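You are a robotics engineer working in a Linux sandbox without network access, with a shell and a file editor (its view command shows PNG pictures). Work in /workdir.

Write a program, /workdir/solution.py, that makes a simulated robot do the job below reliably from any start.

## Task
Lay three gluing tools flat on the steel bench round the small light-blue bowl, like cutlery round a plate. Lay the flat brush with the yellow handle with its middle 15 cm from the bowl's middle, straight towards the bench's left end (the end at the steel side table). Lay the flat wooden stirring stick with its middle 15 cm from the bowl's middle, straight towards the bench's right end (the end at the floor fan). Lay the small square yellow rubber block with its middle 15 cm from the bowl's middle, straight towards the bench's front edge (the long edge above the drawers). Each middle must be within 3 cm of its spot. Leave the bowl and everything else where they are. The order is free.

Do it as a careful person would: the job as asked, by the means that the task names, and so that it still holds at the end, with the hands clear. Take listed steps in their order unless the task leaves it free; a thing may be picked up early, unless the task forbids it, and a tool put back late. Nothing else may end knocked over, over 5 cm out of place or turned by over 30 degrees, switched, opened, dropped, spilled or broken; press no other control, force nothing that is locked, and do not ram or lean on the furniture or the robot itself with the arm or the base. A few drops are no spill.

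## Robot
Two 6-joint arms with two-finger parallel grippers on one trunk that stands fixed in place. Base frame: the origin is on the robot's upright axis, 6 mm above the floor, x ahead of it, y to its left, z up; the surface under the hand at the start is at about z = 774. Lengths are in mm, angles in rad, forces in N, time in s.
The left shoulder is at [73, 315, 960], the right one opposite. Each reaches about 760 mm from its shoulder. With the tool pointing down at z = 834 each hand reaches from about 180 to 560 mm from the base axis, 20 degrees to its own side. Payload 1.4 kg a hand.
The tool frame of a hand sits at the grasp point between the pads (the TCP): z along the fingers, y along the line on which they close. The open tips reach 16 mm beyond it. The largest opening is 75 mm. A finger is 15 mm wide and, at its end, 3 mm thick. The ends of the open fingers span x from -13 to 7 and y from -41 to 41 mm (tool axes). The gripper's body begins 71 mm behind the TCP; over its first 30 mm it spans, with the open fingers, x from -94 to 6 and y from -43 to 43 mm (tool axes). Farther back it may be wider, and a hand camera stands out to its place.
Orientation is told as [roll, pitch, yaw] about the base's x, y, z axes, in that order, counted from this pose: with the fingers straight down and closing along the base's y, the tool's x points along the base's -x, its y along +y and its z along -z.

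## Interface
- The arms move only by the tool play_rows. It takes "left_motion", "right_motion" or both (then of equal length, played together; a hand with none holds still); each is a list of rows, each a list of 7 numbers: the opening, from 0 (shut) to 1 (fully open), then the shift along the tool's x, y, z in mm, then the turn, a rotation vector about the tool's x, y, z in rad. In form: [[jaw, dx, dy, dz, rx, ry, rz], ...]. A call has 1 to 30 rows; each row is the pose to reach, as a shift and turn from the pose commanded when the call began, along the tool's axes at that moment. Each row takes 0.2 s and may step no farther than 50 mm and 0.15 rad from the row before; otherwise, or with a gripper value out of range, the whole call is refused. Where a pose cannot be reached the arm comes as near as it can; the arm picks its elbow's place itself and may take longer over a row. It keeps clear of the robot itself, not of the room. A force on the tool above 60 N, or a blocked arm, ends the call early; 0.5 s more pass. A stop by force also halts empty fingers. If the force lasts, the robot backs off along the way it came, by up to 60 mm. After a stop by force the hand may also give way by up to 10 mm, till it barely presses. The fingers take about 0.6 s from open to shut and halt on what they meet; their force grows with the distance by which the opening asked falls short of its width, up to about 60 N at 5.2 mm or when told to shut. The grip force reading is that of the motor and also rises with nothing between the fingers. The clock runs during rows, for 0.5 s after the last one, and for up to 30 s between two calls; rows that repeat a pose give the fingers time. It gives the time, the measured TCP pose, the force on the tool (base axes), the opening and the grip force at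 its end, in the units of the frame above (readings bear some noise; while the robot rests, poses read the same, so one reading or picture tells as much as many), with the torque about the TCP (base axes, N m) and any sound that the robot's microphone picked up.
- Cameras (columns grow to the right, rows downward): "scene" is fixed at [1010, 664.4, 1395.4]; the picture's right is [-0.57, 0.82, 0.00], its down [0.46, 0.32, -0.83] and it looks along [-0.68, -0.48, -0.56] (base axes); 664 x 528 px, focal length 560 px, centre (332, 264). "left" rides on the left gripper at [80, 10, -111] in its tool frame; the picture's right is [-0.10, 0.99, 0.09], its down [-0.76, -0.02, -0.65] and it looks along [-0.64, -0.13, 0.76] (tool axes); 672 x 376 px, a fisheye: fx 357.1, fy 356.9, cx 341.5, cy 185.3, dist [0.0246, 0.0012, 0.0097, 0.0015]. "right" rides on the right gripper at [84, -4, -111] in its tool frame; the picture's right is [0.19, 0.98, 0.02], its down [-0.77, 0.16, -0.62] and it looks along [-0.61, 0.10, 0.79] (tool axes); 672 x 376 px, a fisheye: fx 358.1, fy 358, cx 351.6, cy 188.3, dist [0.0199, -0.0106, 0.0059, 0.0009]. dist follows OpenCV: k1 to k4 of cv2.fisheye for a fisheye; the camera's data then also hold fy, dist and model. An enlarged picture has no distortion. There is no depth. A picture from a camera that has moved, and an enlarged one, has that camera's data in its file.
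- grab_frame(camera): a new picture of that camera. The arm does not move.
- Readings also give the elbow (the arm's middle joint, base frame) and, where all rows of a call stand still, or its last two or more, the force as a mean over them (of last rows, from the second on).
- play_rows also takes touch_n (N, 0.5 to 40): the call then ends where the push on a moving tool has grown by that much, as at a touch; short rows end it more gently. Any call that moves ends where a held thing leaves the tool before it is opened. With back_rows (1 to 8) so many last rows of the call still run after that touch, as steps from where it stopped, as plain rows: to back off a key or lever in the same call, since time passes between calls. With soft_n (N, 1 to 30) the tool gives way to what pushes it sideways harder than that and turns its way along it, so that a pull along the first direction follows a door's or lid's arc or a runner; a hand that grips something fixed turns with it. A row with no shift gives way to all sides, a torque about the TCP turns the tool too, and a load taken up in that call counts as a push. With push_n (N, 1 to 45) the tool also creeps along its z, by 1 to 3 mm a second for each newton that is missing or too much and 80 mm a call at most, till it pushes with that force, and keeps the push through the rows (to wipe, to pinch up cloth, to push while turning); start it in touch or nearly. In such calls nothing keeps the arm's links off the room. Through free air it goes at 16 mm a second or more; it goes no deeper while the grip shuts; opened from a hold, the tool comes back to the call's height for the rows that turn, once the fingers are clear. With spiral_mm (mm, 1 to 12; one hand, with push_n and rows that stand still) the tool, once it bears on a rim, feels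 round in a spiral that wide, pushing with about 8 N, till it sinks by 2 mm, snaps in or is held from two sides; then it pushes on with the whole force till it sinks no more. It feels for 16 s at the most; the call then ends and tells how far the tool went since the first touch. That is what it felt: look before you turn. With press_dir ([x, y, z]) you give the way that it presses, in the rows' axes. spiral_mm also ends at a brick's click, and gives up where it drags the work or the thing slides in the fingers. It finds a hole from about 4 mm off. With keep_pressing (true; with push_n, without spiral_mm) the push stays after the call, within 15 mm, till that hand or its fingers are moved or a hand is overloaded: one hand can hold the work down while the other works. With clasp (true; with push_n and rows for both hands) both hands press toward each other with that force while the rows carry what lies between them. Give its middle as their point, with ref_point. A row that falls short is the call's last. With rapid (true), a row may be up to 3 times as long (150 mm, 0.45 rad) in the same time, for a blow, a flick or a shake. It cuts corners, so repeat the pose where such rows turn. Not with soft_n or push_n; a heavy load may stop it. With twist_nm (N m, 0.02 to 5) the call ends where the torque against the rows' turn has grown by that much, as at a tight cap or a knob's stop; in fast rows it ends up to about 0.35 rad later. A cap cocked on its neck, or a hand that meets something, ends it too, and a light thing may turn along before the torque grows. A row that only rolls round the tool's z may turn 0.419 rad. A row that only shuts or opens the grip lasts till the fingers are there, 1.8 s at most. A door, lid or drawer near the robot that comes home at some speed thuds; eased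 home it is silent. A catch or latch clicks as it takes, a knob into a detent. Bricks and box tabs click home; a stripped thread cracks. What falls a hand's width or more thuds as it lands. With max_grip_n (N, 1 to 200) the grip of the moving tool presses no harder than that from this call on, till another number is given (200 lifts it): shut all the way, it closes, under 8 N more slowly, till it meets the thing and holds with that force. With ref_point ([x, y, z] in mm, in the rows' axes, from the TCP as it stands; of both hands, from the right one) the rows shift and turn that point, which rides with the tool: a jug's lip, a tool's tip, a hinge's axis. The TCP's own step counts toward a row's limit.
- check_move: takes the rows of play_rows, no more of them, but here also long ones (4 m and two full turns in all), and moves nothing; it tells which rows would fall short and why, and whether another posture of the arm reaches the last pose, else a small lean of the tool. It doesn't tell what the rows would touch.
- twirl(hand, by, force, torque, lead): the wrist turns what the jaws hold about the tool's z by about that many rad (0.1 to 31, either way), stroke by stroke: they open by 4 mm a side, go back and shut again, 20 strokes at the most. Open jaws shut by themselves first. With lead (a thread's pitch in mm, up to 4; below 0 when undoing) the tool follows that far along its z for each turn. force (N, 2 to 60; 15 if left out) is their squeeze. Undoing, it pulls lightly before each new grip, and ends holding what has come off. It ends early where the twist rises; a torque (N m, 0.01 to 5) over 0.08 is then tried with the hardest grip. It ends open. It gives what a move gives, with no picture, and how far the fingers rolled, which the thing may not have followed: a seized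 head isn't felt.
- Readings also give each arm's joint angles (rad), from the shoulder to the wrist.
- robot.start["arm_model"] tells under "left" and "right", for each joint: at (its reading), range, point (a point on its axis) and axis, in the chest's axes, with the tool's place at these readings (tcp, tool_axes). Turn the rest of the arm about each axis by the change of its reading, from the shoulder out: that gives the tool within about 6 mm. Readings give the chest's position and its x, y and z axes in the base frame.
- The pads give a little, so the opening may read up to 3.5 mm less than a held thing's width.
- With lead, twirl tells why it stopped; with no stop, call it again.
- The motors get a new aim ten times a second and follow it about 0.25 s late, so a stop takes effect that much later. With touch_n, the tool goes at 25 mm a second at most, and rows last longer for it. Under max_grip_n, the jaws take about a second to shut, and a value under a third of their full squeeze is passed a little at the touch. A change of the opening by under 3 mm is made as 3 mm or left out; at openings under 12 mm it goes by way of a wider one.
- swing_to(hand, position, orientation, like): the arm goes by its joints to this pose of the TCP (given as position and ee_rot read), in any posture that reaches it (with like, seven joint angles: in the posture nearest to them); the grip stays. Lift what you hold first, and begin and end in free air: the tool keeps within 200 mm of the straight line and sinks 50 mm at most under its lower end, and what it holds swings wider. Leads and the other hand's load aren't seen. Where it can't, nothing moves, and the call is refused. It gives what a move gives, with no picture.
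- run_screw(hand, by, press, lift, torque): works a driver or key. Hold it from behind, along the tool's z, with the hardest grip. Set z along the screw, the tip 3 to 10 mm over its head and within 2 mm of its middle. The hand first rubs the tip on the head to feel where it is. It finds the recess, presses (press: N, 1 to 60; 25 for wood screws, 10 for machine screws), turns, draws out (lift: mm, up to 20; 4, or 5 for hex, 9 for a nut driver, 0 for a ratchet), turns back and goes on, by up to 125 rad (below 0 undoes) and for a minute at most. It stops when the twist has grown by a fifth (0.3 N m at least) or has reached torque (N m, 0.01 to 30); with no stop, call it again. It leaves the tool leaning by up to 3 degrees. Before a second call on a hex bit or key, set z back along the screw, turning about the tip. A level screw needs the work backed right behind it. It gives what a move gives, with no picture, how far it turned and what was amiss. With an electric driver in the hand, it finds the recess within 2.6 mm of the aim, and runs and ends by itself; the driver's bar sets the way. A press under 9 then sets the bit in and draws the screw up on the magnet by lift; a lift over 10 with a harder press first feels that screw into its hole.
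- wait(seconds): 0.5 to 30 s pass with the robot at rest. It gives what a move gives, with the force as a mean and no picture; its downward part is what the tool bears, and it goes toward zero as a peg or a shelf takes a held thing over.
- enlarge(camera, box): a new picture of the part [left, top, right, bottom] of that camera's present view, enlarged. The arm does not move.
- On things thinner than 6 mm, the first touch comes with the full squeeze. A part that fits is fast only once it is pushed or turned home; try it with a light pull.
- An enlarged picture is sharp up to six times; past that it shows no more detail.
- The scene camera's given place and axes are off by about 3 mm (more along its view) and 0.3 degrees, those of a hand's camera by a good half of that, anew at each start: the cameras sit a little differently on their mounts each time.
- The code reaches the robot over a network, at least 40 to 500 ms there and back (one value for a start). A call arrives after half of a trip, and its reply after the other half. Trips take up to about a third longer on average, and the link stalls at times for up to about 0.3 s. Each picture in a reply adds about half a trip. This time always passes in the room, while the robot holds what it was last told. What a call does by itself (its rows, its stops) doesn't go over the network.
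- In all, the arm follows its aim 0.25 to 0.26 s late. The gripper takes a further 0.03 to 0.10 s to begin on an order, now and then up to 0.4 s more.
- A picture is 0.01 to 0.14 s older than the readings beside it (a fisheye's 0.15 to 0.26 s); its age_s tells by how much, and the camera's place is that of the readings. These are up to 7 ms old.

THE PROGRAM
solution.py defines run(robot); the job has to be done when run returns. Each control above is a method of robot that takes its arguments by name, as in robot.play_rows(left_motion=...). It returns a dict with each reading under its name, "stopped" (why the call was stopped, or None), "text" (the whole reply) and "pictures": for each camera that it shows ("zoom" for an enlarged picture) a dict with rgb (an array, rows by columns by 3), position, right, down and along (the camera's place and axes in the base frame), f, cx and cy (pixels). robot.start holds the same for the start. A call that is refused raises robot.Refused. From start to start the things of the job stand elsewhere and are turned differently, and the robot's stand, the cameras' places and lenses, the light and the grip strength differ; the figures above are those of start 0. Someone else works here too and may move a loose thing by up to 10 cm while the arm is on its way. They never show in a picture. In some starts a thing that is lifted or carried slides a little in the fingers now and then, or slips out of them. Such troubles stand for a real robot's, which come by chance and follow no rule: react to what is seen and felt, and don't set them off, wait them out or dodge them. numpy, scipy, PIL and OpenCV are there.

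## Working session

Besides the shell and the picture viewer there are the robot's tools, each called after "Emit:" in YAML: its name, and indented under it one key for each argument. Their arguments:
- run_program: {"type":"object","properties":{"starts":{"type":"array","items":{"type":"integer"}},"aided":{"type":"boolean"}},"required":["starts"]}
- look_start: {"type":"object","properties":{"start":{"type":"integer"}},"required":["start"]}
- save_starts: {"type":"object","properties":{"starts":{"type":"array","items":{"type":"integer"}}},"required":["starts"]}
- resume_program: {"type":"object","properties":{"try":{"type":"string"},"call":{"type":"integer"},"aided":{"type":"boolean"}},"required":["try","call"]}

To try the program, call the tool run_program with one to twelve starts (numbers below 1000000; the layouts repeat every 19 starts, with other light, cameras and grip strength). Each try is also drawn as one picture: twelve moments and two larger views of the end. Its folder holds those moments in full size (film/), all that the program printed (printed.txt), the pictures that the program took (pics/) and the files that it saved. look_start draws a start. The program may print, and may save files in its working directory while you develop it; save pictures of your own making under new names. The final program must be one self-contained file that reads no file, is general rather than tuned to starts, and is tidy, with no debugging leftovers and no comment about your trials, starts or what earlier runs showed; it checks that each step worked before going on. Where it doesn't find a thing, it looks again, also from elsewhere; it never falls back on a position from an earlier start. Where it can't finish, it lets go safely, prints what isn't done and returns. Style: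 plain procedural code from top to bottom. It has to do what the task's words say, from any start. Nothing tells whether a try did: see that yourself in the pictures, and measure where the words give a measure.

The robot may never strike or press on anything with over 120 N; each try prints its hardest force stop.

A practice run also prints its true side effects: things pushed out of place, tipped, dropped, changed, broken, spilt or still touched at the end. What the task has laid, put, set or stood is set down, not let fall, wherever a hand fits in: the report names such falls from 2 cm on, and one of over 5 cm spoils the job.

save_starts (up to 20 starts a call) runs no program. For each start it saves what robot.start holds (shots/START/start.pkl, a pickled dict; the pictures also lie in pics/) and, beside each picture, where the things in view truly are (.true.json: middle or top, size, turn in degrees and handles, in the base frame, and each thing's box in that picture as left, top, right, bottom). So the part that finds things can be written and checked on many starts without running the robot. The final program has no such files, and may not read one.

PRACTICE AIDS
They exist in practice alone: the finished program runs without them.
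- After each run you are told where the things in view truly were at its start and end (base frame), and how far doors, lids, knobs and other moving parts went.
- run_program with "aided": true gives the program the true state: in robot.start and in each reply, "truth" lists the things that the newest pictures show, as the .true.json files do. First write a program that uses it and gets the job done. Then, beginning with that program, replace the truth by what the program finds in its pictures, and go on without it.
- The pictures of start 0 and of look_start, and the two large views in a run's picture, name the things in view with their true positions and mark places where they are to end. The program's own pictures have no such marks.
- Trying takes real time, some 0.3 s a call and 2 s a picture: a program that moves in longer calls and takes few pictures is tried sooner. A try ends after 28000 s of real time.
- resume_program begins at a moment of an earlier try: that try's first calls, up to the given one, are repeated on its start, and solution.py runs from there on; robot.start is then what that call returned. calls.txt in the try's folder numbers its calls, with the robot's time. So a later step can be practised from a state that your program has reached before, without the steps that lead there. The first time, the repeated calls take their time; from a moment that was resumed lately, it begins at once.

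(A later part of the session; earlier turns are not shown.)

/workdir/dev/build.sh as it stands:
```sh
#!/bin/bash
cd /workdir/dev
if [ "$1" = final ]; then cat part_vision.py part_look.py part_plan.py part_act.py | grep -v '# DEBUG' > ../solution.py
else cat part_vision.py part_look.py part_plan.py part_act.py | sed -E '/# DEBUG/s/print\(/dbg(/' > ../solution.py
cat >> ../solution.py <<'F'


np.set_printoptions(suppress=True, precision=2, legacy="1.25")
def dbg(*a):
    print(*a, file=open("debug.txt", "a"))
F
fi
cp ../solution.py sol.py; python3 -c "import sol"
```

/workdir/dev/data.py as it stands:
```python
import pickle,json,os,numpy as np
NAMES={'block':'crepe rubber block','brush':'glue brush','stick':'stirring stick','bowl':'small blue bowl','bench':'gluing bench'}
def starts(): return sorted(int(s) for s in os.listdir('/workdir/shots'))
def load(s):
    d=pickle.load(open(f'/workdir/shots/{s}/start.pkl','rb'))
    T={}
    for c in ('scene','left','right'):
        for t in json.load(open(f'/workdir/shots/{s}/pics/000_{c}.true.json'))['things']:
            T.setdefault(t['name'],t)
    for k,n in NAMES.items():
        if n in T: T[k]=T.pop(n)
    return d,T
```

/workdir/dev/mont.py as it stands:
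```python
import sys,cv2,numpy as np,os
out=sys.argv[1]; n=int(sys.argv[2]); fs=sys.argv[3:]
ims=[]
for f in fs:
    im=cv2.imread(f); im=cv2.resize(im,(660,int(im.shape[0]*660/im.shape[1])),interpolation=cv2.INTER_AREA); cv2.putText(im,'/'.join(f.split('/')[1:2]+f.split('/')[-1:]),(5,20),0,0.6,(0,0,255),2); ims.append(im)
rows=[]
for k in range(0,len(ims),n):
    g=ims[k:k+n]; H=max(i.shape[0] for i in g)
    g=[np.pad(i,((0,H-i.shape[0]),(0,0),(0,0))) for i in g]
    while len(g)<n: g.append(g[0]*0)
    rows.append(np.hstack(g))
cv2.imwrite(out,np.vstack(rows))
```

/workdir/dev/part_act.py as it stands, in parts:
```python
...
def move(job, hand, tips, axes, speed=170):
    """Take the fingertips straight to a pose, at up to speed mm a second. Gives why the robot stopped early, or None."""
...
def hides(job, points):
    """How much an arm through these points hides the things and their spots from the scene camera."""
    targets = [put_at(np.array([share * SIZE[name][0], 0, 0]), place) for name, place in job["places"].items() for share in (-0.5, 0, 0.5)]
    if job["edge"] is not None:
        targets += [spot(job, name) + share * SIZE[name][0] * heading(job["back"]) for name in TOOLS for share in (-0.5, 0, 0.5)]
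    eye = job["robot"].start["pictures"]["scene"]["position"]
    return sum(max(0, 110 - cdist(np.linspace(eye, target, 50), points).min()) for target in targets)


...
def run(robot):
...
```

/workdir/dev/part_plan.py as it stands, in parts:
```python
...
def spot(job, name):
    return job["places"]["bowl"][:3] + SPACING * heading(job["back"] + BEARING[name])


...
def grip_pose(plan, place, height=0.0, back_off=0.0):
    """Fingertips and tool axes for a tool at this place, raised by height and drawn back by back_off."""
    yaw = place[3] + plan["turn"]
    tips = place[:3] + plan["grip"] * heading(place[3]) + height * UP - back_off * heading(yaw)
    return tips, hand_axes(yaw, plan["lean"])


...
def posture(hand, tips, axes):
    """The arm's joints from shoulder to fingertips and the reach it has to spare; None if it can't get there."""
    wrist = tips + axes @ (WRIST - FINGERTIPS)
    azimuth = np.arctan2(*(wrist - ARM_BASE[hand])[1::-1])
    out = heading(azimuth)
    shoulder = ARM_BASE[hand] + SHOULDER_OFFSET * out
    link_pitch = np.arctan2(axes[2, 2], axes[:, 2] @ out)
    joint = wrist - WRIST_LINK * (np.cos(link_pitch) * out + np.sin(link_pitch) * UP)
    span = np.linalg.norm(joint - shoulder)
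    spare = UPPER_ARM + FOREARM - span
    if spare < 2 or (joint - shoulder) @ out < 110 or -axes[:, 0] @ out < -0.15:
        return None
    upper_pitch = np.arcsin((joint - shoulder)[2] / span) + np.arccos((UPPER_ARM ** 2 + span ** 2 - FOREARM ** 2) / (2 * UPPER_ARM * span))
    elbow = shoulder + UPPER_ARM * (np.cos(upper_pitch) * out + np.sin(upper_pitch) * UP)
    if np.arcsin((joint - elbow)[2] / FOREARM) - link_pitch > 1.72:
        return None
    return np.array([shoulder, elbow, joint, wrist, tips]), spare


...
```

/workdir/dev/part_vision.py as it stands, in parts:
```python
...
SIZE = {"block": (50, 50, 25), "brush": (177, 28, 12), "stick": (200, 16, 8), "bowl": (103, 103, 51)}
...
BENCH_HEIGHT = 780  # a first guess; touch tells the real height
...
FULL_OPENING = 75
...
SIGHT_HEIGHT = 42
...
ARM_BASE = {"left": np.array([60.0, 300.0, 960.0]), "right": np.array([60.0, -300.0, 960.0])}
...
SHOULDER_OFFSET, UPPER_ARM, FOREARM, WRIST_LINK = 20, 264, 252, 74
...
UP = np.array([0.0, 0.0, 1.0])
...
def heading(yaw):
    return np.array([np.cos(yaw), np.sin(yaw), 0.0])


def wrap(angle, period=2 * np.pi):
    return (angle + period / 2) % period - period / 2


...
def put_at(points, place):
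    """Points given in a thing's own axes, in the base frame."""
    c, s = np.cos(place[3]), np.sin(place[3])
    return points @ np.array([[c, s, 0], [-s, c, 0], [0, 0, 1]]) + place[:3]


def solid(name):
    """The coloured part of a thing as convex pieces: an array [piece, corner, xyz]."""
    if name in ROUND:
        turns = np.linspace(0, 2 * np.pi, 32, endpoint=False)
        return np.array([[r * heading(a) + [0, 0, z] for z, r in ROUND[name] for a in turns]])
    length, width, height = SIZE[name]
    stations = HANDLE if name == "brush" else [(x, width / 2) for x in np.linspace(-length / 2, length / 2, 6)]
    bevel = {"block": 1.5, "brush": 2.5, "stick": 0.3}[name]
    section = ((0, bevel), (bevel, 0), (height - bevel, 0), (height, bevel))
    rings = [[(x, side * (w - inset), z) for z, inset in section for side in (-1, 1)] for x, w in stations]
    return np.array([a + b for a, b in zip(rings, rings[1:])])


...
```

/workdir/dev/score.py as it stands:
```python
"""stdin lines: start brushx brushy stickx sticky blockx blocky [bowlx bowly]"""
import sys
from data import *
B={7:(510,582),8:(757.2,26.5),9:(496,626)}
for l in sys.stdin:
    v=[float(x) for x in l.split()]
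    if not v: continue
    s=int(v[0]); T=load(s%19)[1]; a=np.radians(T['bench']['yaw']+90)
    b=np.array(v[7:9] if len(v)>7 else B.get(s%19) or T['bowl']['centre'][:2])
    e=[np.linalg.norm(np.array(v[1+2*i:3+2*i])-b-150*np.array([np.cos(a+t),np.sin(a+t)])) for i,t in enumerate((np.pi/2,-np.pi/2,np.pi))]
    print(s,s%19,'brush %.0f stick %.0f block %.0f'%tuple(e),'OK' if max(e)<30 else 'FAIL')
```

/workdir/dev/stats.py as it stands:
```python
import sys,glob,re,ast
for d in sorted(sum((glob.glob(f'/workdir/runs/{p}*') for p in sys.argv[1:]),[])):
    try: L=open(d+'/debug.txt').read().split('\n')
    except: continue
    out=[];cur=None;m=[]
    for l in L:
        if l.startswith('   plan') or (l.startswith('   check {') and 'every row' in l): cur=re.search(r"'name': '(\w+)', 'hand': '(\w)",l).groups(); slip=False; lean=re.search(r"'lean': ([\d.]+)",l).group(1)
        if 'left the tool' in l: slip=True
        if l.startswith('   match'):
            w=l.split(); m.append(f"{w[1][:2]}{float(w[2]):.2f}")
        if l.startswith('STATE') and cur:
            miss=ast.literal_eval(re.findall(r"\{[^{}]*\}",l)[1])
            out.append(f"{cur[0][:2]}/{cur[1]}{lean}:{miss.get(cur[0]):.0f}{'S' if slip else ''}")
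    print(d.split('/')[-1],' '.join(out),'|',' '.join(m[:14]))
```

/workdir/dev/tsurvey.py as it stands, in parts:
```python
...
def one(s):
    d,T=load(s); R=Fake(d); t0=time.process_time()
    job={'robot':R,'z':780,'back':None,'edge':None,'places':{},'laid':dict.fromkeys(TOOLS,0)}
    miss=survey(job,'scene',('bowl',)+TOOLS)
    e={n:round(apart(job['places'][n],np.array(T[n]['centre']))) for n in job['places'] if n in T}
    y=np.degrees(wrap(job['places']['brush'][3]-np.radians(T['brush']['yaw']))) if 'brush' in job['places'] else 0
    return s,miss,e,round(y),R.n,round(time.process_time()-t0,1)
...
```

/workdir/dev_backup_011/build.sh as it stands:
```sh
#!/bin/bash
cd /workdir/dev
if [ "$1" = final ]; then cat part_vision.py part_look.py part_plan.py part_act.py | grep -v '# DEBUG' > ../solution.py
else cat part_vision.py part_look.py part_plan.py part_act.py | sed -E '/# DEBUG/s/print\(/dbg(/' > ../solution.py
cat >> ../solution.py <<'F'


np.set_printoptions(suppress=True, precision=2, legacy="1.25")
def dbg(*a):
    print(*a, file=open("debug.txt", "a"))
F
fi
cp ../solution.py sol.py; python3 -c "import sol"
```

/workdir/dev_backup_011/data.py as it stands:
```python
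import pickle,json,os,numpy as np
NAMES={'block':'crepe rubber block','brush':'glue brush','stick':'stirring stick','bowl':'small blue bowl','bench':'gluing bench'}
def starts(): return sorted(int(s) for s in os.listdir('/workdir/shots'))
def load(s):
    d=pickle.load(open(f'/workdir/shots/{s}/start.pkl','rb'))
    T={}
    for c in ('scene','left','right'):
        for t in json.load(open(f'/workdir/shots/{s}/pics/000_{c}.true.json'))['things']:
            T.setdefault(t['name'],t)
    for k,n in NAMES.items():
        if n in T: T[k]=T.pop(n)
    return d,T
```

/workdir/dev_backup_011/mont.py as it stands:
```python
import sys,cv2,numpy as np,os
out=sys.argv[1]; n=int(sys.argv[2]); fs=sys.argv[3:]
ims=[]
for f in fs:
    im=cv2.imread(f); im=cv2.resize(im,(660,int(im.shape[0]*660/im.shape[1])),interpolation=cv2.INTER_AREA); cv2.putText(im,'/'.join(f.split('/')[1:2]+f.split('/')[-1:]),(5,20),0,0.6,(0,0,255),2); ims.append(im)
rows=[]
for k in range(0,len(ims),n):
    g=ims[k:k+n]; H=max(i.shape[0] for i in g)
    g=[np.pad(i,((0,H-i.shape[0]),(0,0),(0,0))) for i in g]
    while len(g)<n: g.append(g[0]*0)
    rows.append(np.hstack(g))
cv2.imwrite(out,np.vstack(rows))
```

```bash
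cd /workdir/dev && python3 score.py <<'E'
3002 580 248 573 -46 421 109
3003 536 168 563 -116 396 16
3004 529 316 564 28 392 151
3005 581 259 598 -47 442 105
3006 529 214 552 -78 388 54
3007 534 208 563 -73 393 65
3008 610 -499 390 -720 395 -503
3009 407 699 614 460 392 485
3010 779 175 746 -120 606 40
3011 381 723 614 530 399 516
3012 562 238 556 -50 405 92
3013 556 247 587 -49 424 88
E
python3 stats.py 019 | cut -d'|' -f1; awk '/plan.*brush/{c++} c==1' ../runs/019_start3006/debug.txt | grep -v -E "near|bowl" | cut -c1-170 | sed -n 12,30p
python3 - <<'E'
# release height vs bench height
import glob,re
out=[]
for f in sorted(glob.glob('/workdir/runs/01[1-9]*/debug.txt')):
    L=open(f).read().split('\n'); held=False
    for i,l in enumerate(L):
        if l.startswith('   plan'): name=re.search(r"'name': '(\w+)'",l).group(1)
        if l.startswith('   shift'): held=True; z0=prev[0]
        m=re.match(r' +[\d.]+ (left|right) \[([^\]]*)\] \[[^\]]*\] \[[^\]]*\] ([\d.]+)',l)
        if m:
            z=float(m.group(2).split()[2]); g=float(m.group(3))
            if held and g>prev[1]+10:
                held=False
                if prev[1]>3: out.append((round(prev[0]-z0,1),f.split('/')[-2],prev[1]))
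            prev=(z,g)
print(len(out),sorted(out)[-12:],sorted(out)[:3])
E
```

```text
3002 0 brush 9 stick 6 block 3 OK
3003 1 brush 16 stick 8 block 5 OK
3004 2 brush 7 stick 11 block 2 OK
3005 3 brush 5 stick 5 block 7 OK
3006 4 brush 4 stick 8 block 2 OK
3007 5 brush 15 stick 7 block 9 OK
3008 6 brush 13 stick 3 block 10 OK
3009 7 brush 6 stick 10 block 5 OK
3010 8 brush 6 stick 5 block 3 OK
3011 9 brush 2 stick 5 block 4 OK
3012 10 brush 11 stick 9 block 4 OK
3013 11 brush 4 stick 6 block 5 OK
019_start3002 bl/l0.31:2 br/l0.31:6 st/r0.31:3 
019_start3003 bl/r0.52:14 br/l0.31:12 bl/r0.31:1 st/r0.31:4 
019_start3004 bl/l0.31:1 br/l0.0:4 st/r0.52:9 
019_start3005 bl/l0.31:11 br/l0.31:4 st/r0.42:4 
019_start3006 bl/l0.31:14 br/l0.31:21 bl/r0.31:2 br/l0.31:3 st/r0.31:7 
019_start3007 bl/r0.31:12 br/l0.31:214S br/l0.31:12 st/r0.31:202S st/r0.31:6 
019_start3008 bl/r0.31:8 br/r0.42:9 st/r0.31:3 
019_start3009 bl/l0.31:5 br/l0.31:6 st/l0.72:9 
019_start3010 bl/l0.59:3 br/l0.77:4 st/r0.72:5 
019_start3011 bl/l0.31:4 br/l0.31:1 st/l0.52:14 st/l0.52:4 
019_start3012 bl/l0.31:2 br/l0.31:5 st/r0.31:9 
019_start3013 bl/l0.16:5 br/l0.31:3 st/r0.42:1 
       70.2 left [299.9 500.4 779.9] [0.004, -0.307, -0.154] [1.1, 1.6, 3.2] 56.2  []
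   aim [5.5  5.29 0.  ]
       76.3 left [300.3 504.3 781.1] [0.021, -0.311, -0.155] [-1.5, -0.7, 3.0] 22.7  []
   shift [-0.93 12.14 -2.01  0.  ]
       78.1 left [305.9 448.6 805.8] [-0.024, -0.307, -0.082] [2.9, 3.2, -1.3] 22.7  []
       82.3 left [365.9 215.7 819. ] [-0.006, -0.314, 0.07] [-3.6, 2.1, -0.5] 22.7  []
       84.8 left [487.1 224.1 815. ] [0.003, -0.321, 0.074] [-6.5, 0.6, -1.1] 22.7  []
       86.0 left [489.4 222.7 803. ] [-0.002, -0.323, 0.07] [0.4, -0.8, 1.9] 22.7  []
       87.8 left [485.2 223.6 781.1] [0.003, -0.312, 0.066] [0.6, 0.0, 4.2] 22.7  []
       88.8 left [485.1 223.3 780.7] [0.003, -0.312, 0.066] [-0.2, 0.4, 6.7] 22.6  []
       89.8 left [485.  223.6 780.2] [0.003, -0.312, 0.066] [-0.3, -0.8, 8.1] 22.6  []
       90.8 left [485.2 222.9 781.3] [0.003, -0.312, 0.066] [4.2, -1.3, 3.5] 22.6  []
       92.3 left [482.4 235.5 782.2] [0.038, -0.306, 0.066] [1.7, 2.1, 4.3] 55.4  []
       94.1 left [479.2 227.7 811.8] [0.019, -0.286, 0.058] [1.7, -0.3, -3.5] 55.7  []
       95.6 left [455.2 232.9 882.4] [0.024, -0.304, 0.068] [6.7, 0.0, -1.1] 55.7  []
       97.8 left [320.1 299.3 969.5] [0.007, -0.117, 0.003] [4.2, -1.0, 2.3] 74.6  []
   survey scene block [389.17  69.07 779.95   0.16]
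   match brush 0.934 [530.36 233.67 779.95   0.18] [ 0.36  0.07 -1.44] False
   match brush 0.703 [468.26 223.62 779.95   3.31] [ 0.37  0.07 -1.43] False
230 [(4.3, '017_start4', 46.3), (4.5, '015_start42', 46.0), (4.6, '017_start156', 46.7), (4.6, '018_start156', 46.7), (4.8, '016_start156', 46.7), (5.2, '019_start3007', 45.4), (6.8, '016_start23', 46.4), (6.9, '016_start42', 46.0), (7.1, '013_start1014', 14.8), (7.6, '018_start23', 46.4), (11.6, '016_start12', 21.4), (14.0, '014_start2009', 45.2)] [(-4.2, '015_start37', 14.8), (-2.7, '015_start47', 46.0), (-2.2, '014_start2002', 44.8)]
```

```bash
cd /workdir/dev && sed -i "s/'places':{},/'places':{},'unsighted':set(),/" tsurvey.py && time python3 tsurvey.py; python3 - <<'E'
import glob,re,ast,numpy as np
for f in sorted(glob.glob('/workdir/runs/01[1235-9]*/debug.txt')):
    prev=None;name=None
    for l in open(f):
        if l.startswith('   plan') or l.startswith('   check {'): name=re.search(r"'name': '(\w+)'",l).group(1)
        if l.startswith('   shift'):
            v=[float(x) for x in re.search(r'\[(.*)\]',l).group(1).split()]
            if np.hypot(v[0],v[1])>22: print(f,'shift',name,v)
        if l.startswith('STATE'):
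            P=ast.literal_eval(re.findall(r"\{[^{}]*\}",l)[0])
            if prev:
                for n in P:
                    if n!=name and n in prev and np.hypot(P[n][0]-prev[n][0],P[n][1]-prev[n][1])>22: print(f,n,prev[n],P[n])
            prev=P
E
```

```text
(6, [], {'bowl': 16, 'block': 20, 'brush': 25, 'stick': 12}, -2, 3, 3.7)
(5004, [], {'block': 18, 'brush': 17, 'stick': 27}, 0, 3, 3.6)
(900013, [], {'bowl': 22, 'block': 23, 'brush': 25, 'stick': 14}, 0, 3, 4.5)
100 3.01 4.5
/workdir/runs/012_start107/debug.txt brush [632.0, 111.07, 778.76, 3.11] [657.14, 112.06, 778.6, 3.09]
/workdir/runs/015_start35/debug.txt shift block [-9.1, -24.0, 3.03, 0.0]
/workdir/runs/015_start37/debug.txt stick [416.65, -128.84, 780.0, 3.08] [414.28, -166.24, 774.6, 3.03]
/workdir/runs/015_start37/debug.txt brush [482.01, -148.64, 780.0, 6.22] [408.96, 327.5, 774.6, 0.4]
/workdir/runs/015_start37/debug.txt stick [414.28, -166.24, 774.6, 3.03] [421.53, -132.31, 775.51, 3.08]
/workdir/runs/015_start37/debug.txt brush [408.96, 327.5, 774.6, 0.4] [435.85, -126.37, 775.51, 6.29]
/workdir/runs/015_start37/debug.txt shift brush [8.74, -36.67, 4.09, 0.0]
/workdir/runs/015_start37/debug.txt stick [421.53, -132.31, 775.51, 3.08] [552.87, 247.42, 776.42, 0.06]
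/workdir/runs/015_start44/debug.txt shift block [16.17, 39.95, 9.05, 0.0]
/workdir/runs/015_start44/debug.txt stick [156.82, -815.32, 780.0, 2.03] [230.19, -782.3, 789.05, 2.16]
/workdir/runs/015_start44/debug.txt brush [644.92, -330.55, 780.0, 5.49] [598.87, -387.22, 789.05, 5.38]
/workdir/runs/015_start44/debug.txt stick [230.19, -782.3, 789.05, 2.16] [594.79, -333.23, 789.76, 2.37]
/workdir/runs/015_start44/debug.txt brush [598.87, -387.22, 789.05, 5.38] [605.6, -356.52, 789.76, 5.51]
/workdir/runs/015_start44/debug.txt stick [594.79, -333.23, 789.76, 2.37] [156.19, -781.65, 790.48, 2.04]
/workdir/runs/015_start44/debug.txt stick [156.19, -781.65, 790.48, 2.04] [229.84, -783.26, 790.58, 2.15]
/workdir/runs/015_start44/debug.txt shift stick [-40.88, 27.37, 3.39, 0.0]
/workdir/runs/015_start5005/debug.txt stick [547.9, -298.11, 780.0, 2.87] [511.64, -278.81, 792.04, 2.83]
/workdir/runs/015_start5005/debug.txt shift stick [22.84, -3.17, -7.24, 0.0]
/workdir/runs/016_start20/debug.txt shift brush [1.7, -22.14, -3.56, 0.0]
/workdir/runs/019_start3007/debug.txt shift stick [27.43, -5.41, 2.1, 0.0]
real	2m55.105s
user	5m34.712s
sys	0m0.891s
```

```bash
cd /workdir; awk '/plan.*stick/{c++} c>=1' runs/019_start3007/debug.txt | grep -v -E "  bowl" | cut -c1-230 | head -75
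```

```text
   plan {'name': 'stick', 'hand': 'right', 'turn': 3.14, 'lean': 0.31, 'grip': 45, 'slack': 20, 'end': array([550.75, -73.68, 772.24,  -3.03]), 'cost': 1.49}
   check every row is in reach
       123.0 right [ 378.4 -264.1  874.6] [0.007, -0.319, -0.274] [-0.7, -0.2, 2.5] 48.1  []
       125.6 right [ 402.9 -277.6  815.5] [-0.003, -0.312, -0.295] [0.0, 0.3, 1.2] 48.1  []
   near stick 0.954 [-22.66  -1.1    4.27   0.06   0.06] [0.66 0.49 0.2 ] 1.0
   near stick 0.956 [-29.14  -1.92   0.61   0.06   0.05] [0.69 0.52 0.23] 1.0
   near stick 0.953 [-24.    -1.34   3.54   0.06   0.05] [0.66 0.5  0.2 ] 1.0
   aim [30.99  5.54  0.07]
       128.7 right [ 431.6 -282.3  811.3] [-0.007, -0.314, -0.226] [-4.2, 0.4, 0.6] 48.1  []
   near stick 0.962 [ 4.97  2.05  6.11 -0.    0.04] [0.62 0.45 0.14] 1.0
   near stick 0.912 [-14.35   1.15  -5.43   0.01   0.07] [0.64 0.47 0.18] 1.0
   near stick 0.984 [-1.62  1.19 -1.34 -0.    0.03] [0.66 0.5  0.21] 1.0
   near stick 0.976 [ 0.31  1.29 -0.19 -0.    0.03] [0.64 0.46 0.17] 1.0
   aim [3.89 0.38 0.  ]
       132.7 right [ 441.3 -280.9  776. ] [0.004, -0.323, -0.22] [-0.3, -0.1, 2.0] 48.1  []
       133.6 right [ 442.  -281.2  774.6] [0.003, -0.325, -0.22] [-0.5, -0.4, 5.3] 48.1  []
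       134.4 right [ 442.  -280.9  774.3] [0.003, -0.325, -0.218] [-2.7, 0.9, 9.1] 48.1  []
       135.2 right [ 442.  -281.3  774.8] [0.003, -0.325, -0.22] [1.2, 0.9, 1.9] 48.1  []
   near stick 0.969 [ 2.96  0.8  -0.22 -0.    0.03] [0.57 0.41 0.12] 1.0
   near stick 0.949 [ 1.12  0.44 -0.98  0.    0.04] [0.63 0.49 0.21] 1.0
   near stick 0.65 [-1.61  0.35 -1.07  0.    0.03] [0.86 0.81 0.58] 1.0
   near stick 0.645 [-2.55  0.03 -0.76  0.01  0.01] [0.89 0.85 0.61] 1.0
   near stick 0.635 [-3.02  0.02 -1.64  0.01  0.02] [0.89 0.86 0.58] 1.0
   near stick 0.615 [-3.95 -0.51 -1.53  0.01  0.  ] [0.88 0.86 0.59] 1.0
   aim [9.   3.72 0.01]
       139.4 right [ 440.6 -281.8  774.5] [-0.002, -0.321, -0.218] [-0.9, 0.4, 1.4] 14.9  []
   shift [27.43 -5.41  2.1   0.  ]
       140.8 right [ 436.6 -247.5  798.4] [0.003, -0.288, -0.208] [-0.2, 0.0, -2.4] 16.0  []
       141.9 right [ 437.7 -243.4  800. ] [0.003, -0.29, -0.197] [0.3, -0.6, 0.5] 0.0 stopped in row 1 (right hand): the held thing left the tool; the commanded pose is now the []
       143.3 right [ 437.7 -243.5  800. ] [0.003, -0.29, -0.197] [-0.7, -0.8, 0.7] 48.5  []
       144.3 right [ 434.3 -244.3  813.4] [-0.002, -0.277, -0.197] [-0.7, -0.6, -2.1] 48.5  []
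       145.6 right [ 411.  -237.7  872.2] [0.01, -0.291, -0.195] [5.0, 0.9, -2.1] 48.5  []
       147.4 right [ 304.2 -211.4  960. ] [-0.015, -0.099, 0.34] [-2.8, -2.1, -3.5] 75.0  []
   survey scene bowl [534.86  75.09 773.29   1.85]
   survey scene block [382.82  70.66 773.29   0.02]
   survey scene brush [523.36 214.71 773.29   0.1 ]
   match stick 0.986 [ 461.28 -254.48  773.29    2.88] [0.49 0.33 0.03] False
   survey scene stick [ 461.28 -254.48  773.29    2.88]
STATE 773.2876831423291 {'bowl': [534.86, 75.09, 773.29, 1.85], 'block': [382.82, 70.66, 773.29, 0.02], 'brush': [523.36, 214.71, 773.29, 0.1], 'stick': [461.28, -254.48, 773.29, 2.88]} {'block': 12.7, 'brush': 10.8, 'stick': 201.
   plan {'name': 'stick', 'hand': 'right', 'turn': 3.14, 'lean': 0.31, 'grip': 45, 'slack': 20, 'end': array([551.58, -73.98, 773.29,  -3.03]), 'cost': 1.81}
   check every row is in reach
       152.2 right [ 389.4 -230.2  881.2] [0.019, -0.323, -0.252] [-1.2, -0.9, 2.2] 48.0  []
       154.9 right [ 416.6 -243.5  812.3] [-0.005, -0.311, -0.274] [-3.0, -0.2, 2.0] 48.0  []
   near stick 0.958 [-4.21  1.76  5.26  0.05  0.05] [0.65 0.48 0.19] 1.0
   near stick 0.943 [-14.17   0.72  -9.38   0.05   0.02] [0.69 0.53 0.24] 1.0
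   near stick 0.981 [-10.66   1.11  -0.93   0.06   0.04] [0.7  0.54 0.25] 1.0
   near stick 0.978 [-5.94  1.5   3.38  0.06  0.05] [0.66 0.5  0.21] 1.0
   near stick 0.92 [-12.32   1.23  -1.57   0.06   0.06] [0.73 0.58 0.3 ] 1.0
   aim [11.66  0.15  0.07]
       159.0 right [ 427.6 -247.6  774.4] [-0.003, -0.312, -0.215] [-3.3, 1.0, 3.8] 48.0  []
       159.8 right [ 427.6 -247.6  774.3] [-0.003, -0.312, -0.215] [-3.5, 1.6, 6.5] 48.0  []
       160.6 right [ 427.6 -247.6  774.1] [-0.003, -0.312, -0.215] [-4.6, 1.1, 9.5] 48.0  []
       161.4 right [ 427.5 -247.4  774.5] [-0.003, -0.312, -0.215] [-2.6, 1.1, 3.2] 48.0  []
   near stick 0.974 [2.91 0.01 0.51 0.   0.04] [0.47 0.29 0.  ] 1.0
   near stick 0.96 [ 1.26 -0.52 -0.72  0.    0.04] [0.52 0.35 0.07] 1.0
   near stick 0.936 [-2.27 -0.62 -0.96  0.    0.05] [0.61 0.48 0.19] 1.0
   near stick 0.63 [-3.78 -1.28 -0.99  0.01  0.02] [0.83 0.79 0.57] 1.0
   aim [2.73 0.9  0.01]
       165.6 right [ 431.3 -247.4  774.5] [0.0, -0.328, -0.211] [1.1, 0.3, 2.7] 14.9  []
   shift [ 7.75 -0.79  0.78  0.  ]
       167.0 right [ 428.8 -210.6  795. ] [-0.007, -0.285, -0.178] [-1.8, -1.4, -1.5] 14.9  []
       169.4 right [447.  -87.6 820.5] [0.004, -0.33, 0.105] [-5.7, -4.6, -1.1] 14.9  []
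       171.2 right [519.8 -76.6 812.4] [-0.009, -0.327, 0.119] [-6.8, -2.6, -0.3] 14.9  []
       172.2 right [525.1 -77.5 797.5] [0.009, -0.318, 0.108] [4.8, 3.4, 1.4] 14.9  []
       173.8 right [522.4 -78.6 775.5] [0.005, -0.316, 0.11] [0.3, 0.5, 2.0] 14.9  []
       174.7 right [522.9 -78.3 774.5] [0.005, -0.317, 0.11] [-0.9, -0.8, 3.7] 14.9  []
       175.4 right [523.4 -78.4 774.3] [0.005, -0.32, 0.11] [0.8, 0.3, 4.3] 14.9  []
       176.3 right [523.2 -77.6 774.9] [0.005, -0.319, 0.112] [-1.8, -1.3, 2.3] 14.9  []
       177.7 right [523.6 -68.9 775.8] [0.03, -0.328, 0.114] [-2.4, 1.0, 3.3] 47.8  []
       179.1 right [513.8 -79.4 796.3] [-0.001, -0.272, 0.115] [0.2, 0.7, -3.5] 47.9  []
       180.3 right [501.5 -73.  873.7] [0.026, -0.34, 0.117] [-0.8, -0.9, -1.9] 47.9  []
       182.9 right [ 305.3 -209.   966.2] [-0.007, -0.119, 0.347] [2.8, 1.2, -0.2] 74.9  []
   survey scene bowl [535.7   74.64 774.07   2.03]
   survey scene block [383.64  70.32 774.07   0.02]
   survey scene brush [523.89 213.4  774.07   0.09]
```

```bash
cd /workdir; grep -E "stick" runs/019_start3007/debug.txt | grep -v STATE | cut -c1-200 | head -16; ls runs/019_start3007/pics/*.png | head -8; python3 dev/mont.py /tmp/m.png 2 runs/019_start3007/pics/001_scene.png runs/019_start3007/pics/004_zoom.png
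```

```text
   match stick 0.87 [ 459.1  -287.11  780.      2.86] [0.53 0.38 0.08] False
   survey scene stick [ 459.1  -287.11  780.      2.86]
   survey scene stick [ 451.99 -287.58  774.91    2.86]
   survey scene stick [ 453.24 -288.46  773.57    2.86]
   survey scene stick [ 448.84 -287.58  772.24    2.86]
   plan {'name': 'stick', 'hand': 'right', 'turn': 3.14, 'lean': 0.31, 'grip': 45, 'slack': 20, 'end': array([550.75, -73.68, 772.24,  -3.03]), 'cost': 1.49}
   near stick 0.954 [-22.66  -1.1    4.27   0.06   0.06] [0.66 0.49 0.2 ] 1.0
   near stick 0.956 [-29.14  -1.92   0.61   0.06   0.05] [0.69 0.52 0.23] 1.0
   near stick 0.953 [-24.    -1.34   3.54   0.06   0.05] [0.66 0.5  0.2 ] 1.0
   near stick 0.962 [ 4.97  2.05  6.11 -0.    0.04] [0.62 0.45 0.14] 1.0
   near stick 0.912 [-14.35   1.15  -5.43   0.01   0.07] [0.64 0.47 0.18] 1.0
   near stick 0.984 [-1.62  1.19 -1.34 -0.    0.03] [0.66 0.5  0.21] 1.0
   near stick 0.976 [ 0.31  1.29 -0.19 -0.    0.03] [0.64 0.46 0.17] 1.0
   near stick 0.969 [ 2.96  0.8  -0.22 -0.    0.03] [0.57 0.41 0.12] 1.0
   near stick 0.949 [ 1.12  0.44 -0.98  0.    0.04] [0.63 0.49 0.21] 1.0
   near stick 0.65 [-1.61  0.35 -1.07  0.    0.03] [0.86 0.81 0.58] 1.0
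runs/019_start3007/pics/000_left.png
runs/019_start3007/pics/000_right.png
runs/019_start3007/pics/000_scene.png
runs/019_start3007/pics/001_scene.png
runs/019_start3007/pics/002_zoom.png
runs/019_start3007/pics/003_zoom.png
runs/019_start3007/pics/004_zoom.png
runs/019_start3007/pics/009_scene.png
```

View /tmp/m.png

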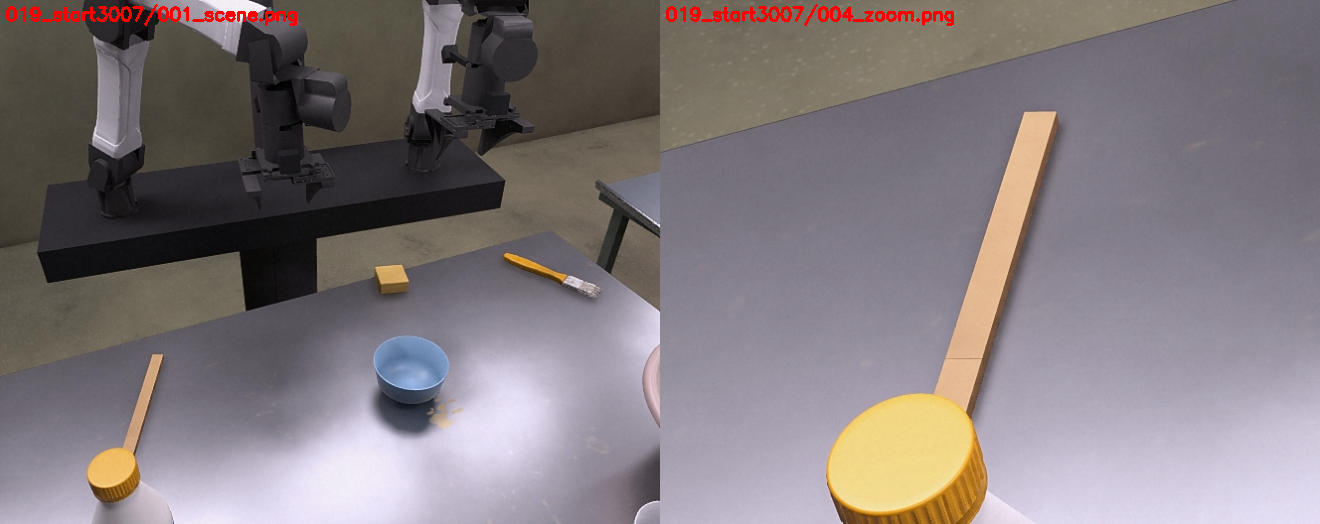

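```bash
cd /workdir && dev/build.sh final && wc solution.py && grep -n -i -E "debug|dbg|experiment|variant|open\(|start [0-9]|trial|truth|print\(" solution.py; python3 -m pyflakes solution.py 2>&1 | head; awk 'length>130{print FILENAME": "FNR": "length}' solution.py; python3 - <<'E'
import ast,re
src=open('/workdir/solution.py').read(); t=ast.parse(src)
names=[]
for n in t.body:
    if isinstance(n,ast.FunctionDef): names.append(n.name)
    if isinstance(n,ast.Assign):
        for x in ast.walk(n.targets[0]):
            if isinstance(x,ast.Name): names.append(x.id)
    if isinstance(n,(ast.Import,ast.ImportFrom)): names+=[a.asname or a.name for a in n.names]
loads={x.id for x in ast.walk(t) if isinstance(x,ast.Name) and isinstance(x.ctx,ast.Load)}
print('unused',[n for n in names if n not in loads])
for f in t.body:
    if isinstance(f,ast.FunctionDef):
        st={x.id for x in ast.walk(f) if isinstance(x,ast.Name) and isinstance(x.ctx,ast.Store)}|{a.arg for a in f.args.args}
        ld={x.id for x in ast.walk(f) if isinstance(x,ast.Name) and isinstance(x.ctx,ast.Load)}
        if st-ld-{'_'}: print(f.name,st-ld)
E
sed -n '/^# -* the job/,$p' solution.py
```

```text
 1024  6437 48174 solution.py
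628:def footprint(name, place):
686:            if end_cost < np.inf and clearance(job, footprint(name, end), name) > 12:
745:    swept = np.concatenate([np.r_[footprint(plan["name"], place), hand_points(*grip_pose(plan, place), SIZE[plan["name"]][1])]
1013:            print(f"I didn't get hold of the {name}.")
1016:            print(f"The {name} didn't get to its spot in the fingers.")
1021:            print(f"Not done: the {name}; I can't find {'the bowl' if 'bowl' in missing else 'it'}.")
1024:            print(f"{verdict}: the {name} lies {miss(job, name):.0f} mm from its spot.")
python3.13: No module named pyflakes
solution.py: 598: 139
solution.py: 836: 139
solution.py: 947: 143
unused ['run']
first_guesses {'length'}
# ---------------------------------------------------------------- the job

def holds(job, plan):
    low, high = HELD_GAP[plan["name"]]
    return low < finger_gap(job, plan["hand"]) < high


def shut(job, plan):
    """Shut the fingers, which rest on the bench round the tool. True if they hold it.

    A fingertip that hangs over the bench's edge may catch on it. The fingers then
    close in on the tool a little higher up, and take it anew down on the bench.
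    """
    hand, widest = plan["hand"], HELD_GAP[plan["name"]][1]
    tips, axes = hand_pose(job, hand)
    opening = job["opening"][hand]
    set_opening(job, hand, 0)
    for hover in (3, 6):
        if finger_gap(job, hand) < widest:
            break
        set_opening(job, hand, opening)
        for _ in range(8):
            if nudge_up(job, hand, 2) > tips[2] + hover:
                break
        set_opening(job, hand, 0)
        if holds(job, plan):
            set_opening(job, hand, widest + 4)
            touch_down(job, hand, tips, axes)
            set_opening(job, hand, 0)
    return holds(job, plan)


def aim_error(job, plan, place):
    """How far the fingers are from the planned grip: along the hand, across it, and in yaw."""
    tips, axes = hand_pose(job, plan["hand"])
    yaw = np.arctan2(-axes[0, 1], axes[1, 1])
    offset = grip_pose(plan, place)[0] - tips
    error = np.abs([offset @ heading(yaw), offset @ heading(yaw + np.pi / 2), wrap(place[3] + plan["turn"] - yaw)])
    return error


def line_up(job, plan):
    """Bring the open fingers over the tool by the hand's camera. Gives its place as this arm reads it, or None."""
    hand, name = plan["hand"], plan["name"]
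    place = job["places"][name]
    job["opening"][hand] = opening_for(job, name)
    if move(job, hand, *approach_pose(plan, place)) or bowl_has_moved(job):
        return None
    for _ in range(4):
        if move(job, hand, *grip_pose(plan, place, SIGHT_HEIGHT), speed=55):
            return None
        place = sight(job, plan, place, 10)
        if place is None:
            job["unsighted"].add(name)
            return None
        if (aim_error(job, plan, place) < [plan["slack"], 5, 0.07]).all():
            break
    return place


def pick(job, plan):
    """Take the tool. Gives its place as this arm reads it, or None if that failed."""
    hand = plan["hand"]
    place = line_up(job, plan)
    if place is None:
        return None
    for leeway in (1.0, 1.2, 1.4):
        height = touch_down(job, hand, *grip_pose(plan, place))
        if height is None or height > job["z"] + 25:
            return None
        place = sight(job, plan, np.r_[place[:2], height, place[3]], 4)
        if place is None or bowl_has_moved(job):
            return None
        if (aim_error(job, plan, place) < leeway * np.array([plan["slack"], 10, 0.2])).all():
            if not shut(job, plan):
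                return None
            job["touches"].append(height)
            return place
        tips, axes = hand_pose(job, hand)
        if move(job, hand, tips + (SIGHT_HEIGHT + 8) * UP, axes, speed=70) or move(job, hand, *grip_pose(plan, place, SIGHT_HEIGHT), speed=55):
            return None
    return None


def lay(job, plan, taken):
    """Carry the held tool from the place where it was taken and set it down. True if it stayed in the fingers."""
    hand, name = plan["hand"], plan["name"]
    start = job["places"][name]
    shift = np.r_[(taken - start)[:3], 0]  # from the scene camera's view to this arm's readings
    if apart(taken, start) > 28:  # too far for that: the tool was moved after it was seen
        start, shift = taken - shift * [0, 0, 1, 0], shift * [0, 0, 1, 0]
    tips, axes = hand_pose(job, hand)
    plan = {**plan, "grip": (tips - taken[:3]) @ heading(taken[3])}
    route, height = carry_route(job, plan, start, plan["end"])
    if height > SIGHT_HEIGHT:
        poses = [(tips + SIGHT_HEIGHT * UP, axes)] + [grip_pose(plan, place + shift, height, 20) for place in route]
    else:
        poses = [grip_pose(plan, place + shift, height) for place in route]
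    end = route[-1] + shift
    for pose in poses + [grip_pose(plan, end, 20)]:
        if move(job, hand, *pose, speed=90) or not holds(job, plan):
            return False
    return touch_down(job, hand, *grip_pose(plan, end)) is not None and holds(job, plan)


def let_go(job, plan, set_down):
    """Open the hand and rest it. What it holds is lowered to the bench first, unless it is set down already."""
    hand = plan["hand"]
    if job["opening"][hand] == 0:
        tips, axes = hand_pose(job, hand)
        if finger_gap(job, hand) > 3 and not set_down:
            touch_down(job, hand, np.r_[tips[:2], min(tips[2], job["z"])], axes)
        set_opening(job, hand, float(np.clip(finger_gap(job, hand) + 20, OPENING[plan["name"]], FULL_OPENING)))
    park(job, hand)


def left_to_do(job, missing):
    """The tools that are in view, worth another try, and not yet set down on their spots."""
    names = []
    for name in TOOLS:
        if name in missing or job["tries"][name] >= MAX_TRIES:
            continue
        limit = GOOD_MISS if job["laid"][name] < 2 else ALLOWED_MISS
        if not job["laid"][name] or miss(job, name) > limit:
            names.append(name)
    return names


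def run(robot):
    job = {"robot": robot, "reading": robot.start, "opening": dict.fromkeys(ARM_BASE, FULL_OPENING),
           "z": BENCH_HEIGHT, "touches": [], "back": None, "edge": None, "places": {}, "unsighted": set(),
           "tries": dict.fromkeys(TOOLS, 0), "laid": dict.fromkeys(TOOLS, 0)}
    missing = locate_things(job)
    while "bowl" not in missing:
        plan = next_plan(job, left_to_do(job, missing))
        if plan is None:
            break
        name = plan["name"]
        job["tries"][name] += 1
        taken = pick(job, plan)
        set_down = taken is not None and lay(job, plan, taken)
        if set_down:
            job["laid"][name] += 1
            job["places"][name] = plan["end"]
        elif taken is None:
            print(f"I didn't get hold of the {name}.")
        else:
            job["laid"][name] = 0
            print(f"The {name} didn't get to its spot in the fingers.")
        let_go(job, plan, set_down)
        missing = locate_things(job)
    for name in TOOLS:
        if "bowl" in missing or name in missing:
            print(f"Not done: the {name}; I can't find {'the bowl' if 'bowl' in missing else 'it'}.")
        else:
            verdict = "Done" if miss(job, name) <= ALLOWED_MISS else "Not done"
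            print(f"{verdict}: the {name} lies {miss(job, name):.0f} mm from its spot.")
```

```bash
cd /workdir/dev && python3 - <<'E'
import glob,re,collections
out=collections.defaultdict(list)
for f in sorted(glob.glob('/workdir/runs/01[12369]*/debug.txt')):
    L=open(f).read().split('\n'); held=False; s=int(f.split('start')[1].split('/')[0])
    for i,l in enumerate(L):
        if l.startswith('   plan') or l.startswith('   check {'): name=re.search(r"'name': '(\w+)'",l).group(1)
        if l.startswith('   shift'): held=True; z0=prev[0]; top=0
        m=re.match(r' +[\d.]+ (left|right) \[([^\]]*)\] \[[^\]]*\] \[[^\]]*\] ([\d.]+)',l)
        if m:
            z=float(m.group(2).split()[2]); g=float(m.group(3))
            if held and g>prev[1]+10:
                held=False; out[s%19,name].append(round(top))
            elif held: top=max(top,z-z0)
            prev=(z,g)
for k in sorted(out):
    if max(out[k])>45: print(k,out[k])
print(len(out), sorted({k[0] for k in out}))
E
```

```text
(0, 'block') [43, 46, 43]
(3, 'brush') [47]
(5, 'stick') [26, 46]
(6, 'brush') [47, 46]
(7, 'brush') [36, 43, 46]
(8, 'block') [54, 35]
(8, 'brush') [47, 48]
(8, 'stick') [46, 44]
(9, 'stick') [43, 48, 41]
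(10, 'brush') [46]
(12, 'brush') [49, 46, 39]
(14, 'block') [53]
(14, 'brush') [50]
(14, 'stick') [48]
(17, 'brush') [47]
57 [0, 1, 2, 3, 4, 5, 6, 7, 8, 9, 10, 11, 12, 13, 14, 15, 16, 17, 18]
```

```bash
cd /workdir/dev && python3 - <<'E'
def sub(f,a,b):
    s=open(f).read(); assert s.count(a)==1,(f,a,s.count(a)); open(f,'w').write(s.replace(a,b))
sub('part_act.py','''    error = np.abs([offset @ heading(yaw), offset @ heading(yaw + np.pi / 2), wrap(place[3] + plan["turn"] - yaw)])
    print("   aim", error.round(2))  # DEBUG
    return error
''','''    return np.abs([offset @ heading(yaw), offset @ heading(yaw + np.pi / 2), wrap(place[3] + plan["turn"] - yaw)])
''')
sub('part_act.py','''        if move(job, hand, tips + (SIGHT_HEIGHT + 8) * UP, axes, speed=70) or move(job, hand, *grip_pose(plan, place, SIGHT_HEIGHT), speed=55):
''','''        if (move(job, hand, tips + (SIGHT_HEIGHT + 8) * UP, axes, speed=70)
                or move(job, hand, *grip_pose(plan, place, SIGHT_HEIGHT), speed=55)):
''')
sub('part_act.py','''    targets = [put_at(np.array([share * SIZE[name][0], 0, 0]), place) for name, place in job["places"].items() for share in (-0.5, 0, 0.5)]
''','''    targets = [put_at(np.array([share * SIZE[name][0], 0, 0]), place)
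               for name, place in job["places"].items() for share in (-0.5, 0, 0.5)]
''')
sub('part_act.py','''        targets += [spot(job, name) + share * SIZE[name][0] * heading(job["back"]) for name in TOOLS for share in (-0.5, 0, 0.5)]
''','''        targets += [spot(job, name) + share * SIZE[name][0] * heading(job["back"])
                    for name in TOOLS for share in (-0.5, 0, 0.5)]
''')
sub('part_act.py','''def run(robot):
    job = {"robot": robot, "reading": robot.start, "opening": dict.fromkeys(ARM_BASE, FULL_OPENING),
           "z": BENCH_HEIGHT, "touches": [], "back": None, "edge": None, "places": {}, "unsighted": set(),
           "tries": dict.fromkeys(TOOLS, 0), "laid": dict.fromkeys(TOOLS, 0)}
''','''def run(robot):
    job = {
        "robot": robot,
        "reading": robot.start,
        "opening": dict.fromkeys(ARM_BASE, FULL_OPENING),
        "z": BENCH_HEIGHT,
        "touches": [],  # heights at which the fingers met the bench
        "back": None,  # the direction from the bench's front edge to its back
        "edge": None,  # how far off the front edge is along that direction
        "places": {},
        "unsighted": set(),  # tools that a hand's camera didn't find where the scene camera shows them
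        "tries": dict.fromkeys(TOOLS, 0),
        "laid": dict.fromkeys(TOOLS, 0),  # how often each was set down since it last slipped
    }
''')
sub('part_plan.py','''    upper_pitch = np.arcsin((joint - shoulder)[2] / span) + np.arccos((UPPER_ARM ** 2 + span ** 2 - FOREARM ** 2) / (2 * UPPER_ARM * span))
''','''    upper_pitch = (np.arcsin((joint - shoulder)[2] / span)
                   + np.arccos((UPPER_ARM ** 2 + span ** 2 - FOREARM ** 2) / (2 * UPPER_ARM * span)))
''')
sub('part_vision.py','''    length, width, height = SIZE[name]
    points = to_plane''','''    _, width, height = SIZE[name]
    points = to_plane''')
E
./build.sh final; cd ..; grep -c DEBUG solution.py; md5sum solution.py; sed -n 1,62p solution.py; python3 -c "print([s%19 for s in range(7011,7023)])"
```

```text
0
417b362ce838b64c5a44110a6455cfaf  solution.py
"""Lay a glue brush, a stirring stick and a rubber block round the blue bowl.

Lengths are in mm and angles in rad, in the robot's base frame. A "place" is
[x, y, z, yaw] of a thing: its middle, the height of its underside, and the
direction of its length (for the brush, from the handle to the bristles).
"""
from itertools import product

import cv2
import numpy as np
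from scipy.optimize import minimize
from scipy.spatial.distance import cdist
from scipy.spatial.transform import Rotation

TOOLS = ("block", "brush", "stick")
SIZE = {"block": (50, 50, 25), "brush": (177, 28, 12), "stick": (200, 16, 8), "bowl": (103, 103, 51)}
# Half the width of the brush's yellow handle along its length, from the brush's middle.
HANDLE = ((-91.5, 2.5), (-88, 6.5), (-72, 10.3), (-49, 11.5), (2, 7), (13, 9), (21, 11.8), (25, 11.8))
# Radius over height of the bowl and of the glue bottle's yellow cap.
ROUND = {"bowl": ((0, 24), (8, 36), (22, 45), (51, 51.5)), "cap": ((0, 28), (22, 28))}
# How much warmer (log of red over blue) than the steel round it each thing may look.
WARMTH = {"block": (0.22, 1.3), "brush": (0.4, 2.6), "stick": (0.17, 0.9), "bowl": (-0.75, -0.2)}
LOOKALIKE = {"block": "cap", "brush": "stick", "stick": "brush"}
# How well an outline fits a tool that is seen whole, and one that is seen for the most part.
WHOLE_FIT = {"block": 0.85, "brush": 0.85, "stick": 0.89}
ROUGH_FIT = 0.72

# Where each tool goes, seen from the bowl and counted from the way to the bench's back.
BEARING = {"block": np.pi, "brush": np.pi / 2, "stick": -np.pi / 2}
SPACING = 150
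GOOD_MISS = 14  # a tool that lies farther from its spot is laid again
ALLOWED_MISS = 25
MAX_TRIES = 7  # for each tool
BENCH_HEIGHT = 780  # a first guess; touch tells the real height

# Where the fingers may take each tool, along its length from its middle, the best first, and how far off they may be.
GRIPS = {"block": ((0, 13),),
         "brush": ((-48, 15), (-61, 13), (-69, 10), (-35, 13), (-76, 7)),
         "stick": ((-45, 20), (-30, 20), (-60, 16), (-70, 12), (-10, 20), (-80, 8))}
OPENING = {"block": 75, "brush": 56, "stick": 48}
HELD_GAP = {"block": (38, 55), "brush": (17, 26), "stick": (10.5, 18)}
FULL_OPENING = 75
GRIP_FORCE = 40
FEEL_STEP = 5
TRAVEL_HEIGHT = 100  # of the empty fingertips over the bench
SIGHT_HEIGHT = 42
REST_HEIGHT, REST_REACH = 185, 260

# The robot: its arms' upright axes, their links, and the beam that they stand on.
ARM_BASE = {"left": np.array([60.0, 300.0, 960.0]), "right": np.array([60.0, -300.0, 960.0])}
OTHER_HAND = {"left": "right", "right": "left"}
ARM_GAP = 220  # to keep between the arms' middle lines
SHOULDER_OFFSET, UPPER_ARM, FOREARM, WRIST_LINK = 20, 264, 252, 74
BEAM_PLACE, BEAM_SIZE = np.array([42, 0, 797, 0]), (240, 864, 63)
# Points of a hand, in its tool axes.
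WRIST, FINGERTIPS, CAMERA = np.array([-44, 0, -166]), np.array([0, 0, 16]), np.array([86, 0, -110])
DOWN = np.diag([-1.0, 1.0, -1.0])
UP = np.array([0.0, 0.0, 1.0])


# ---------------------------------------------------------------- geometry

[0, 1, 2, 3, 4, 5, 6, 7, 8, 9, 10, 11]
```

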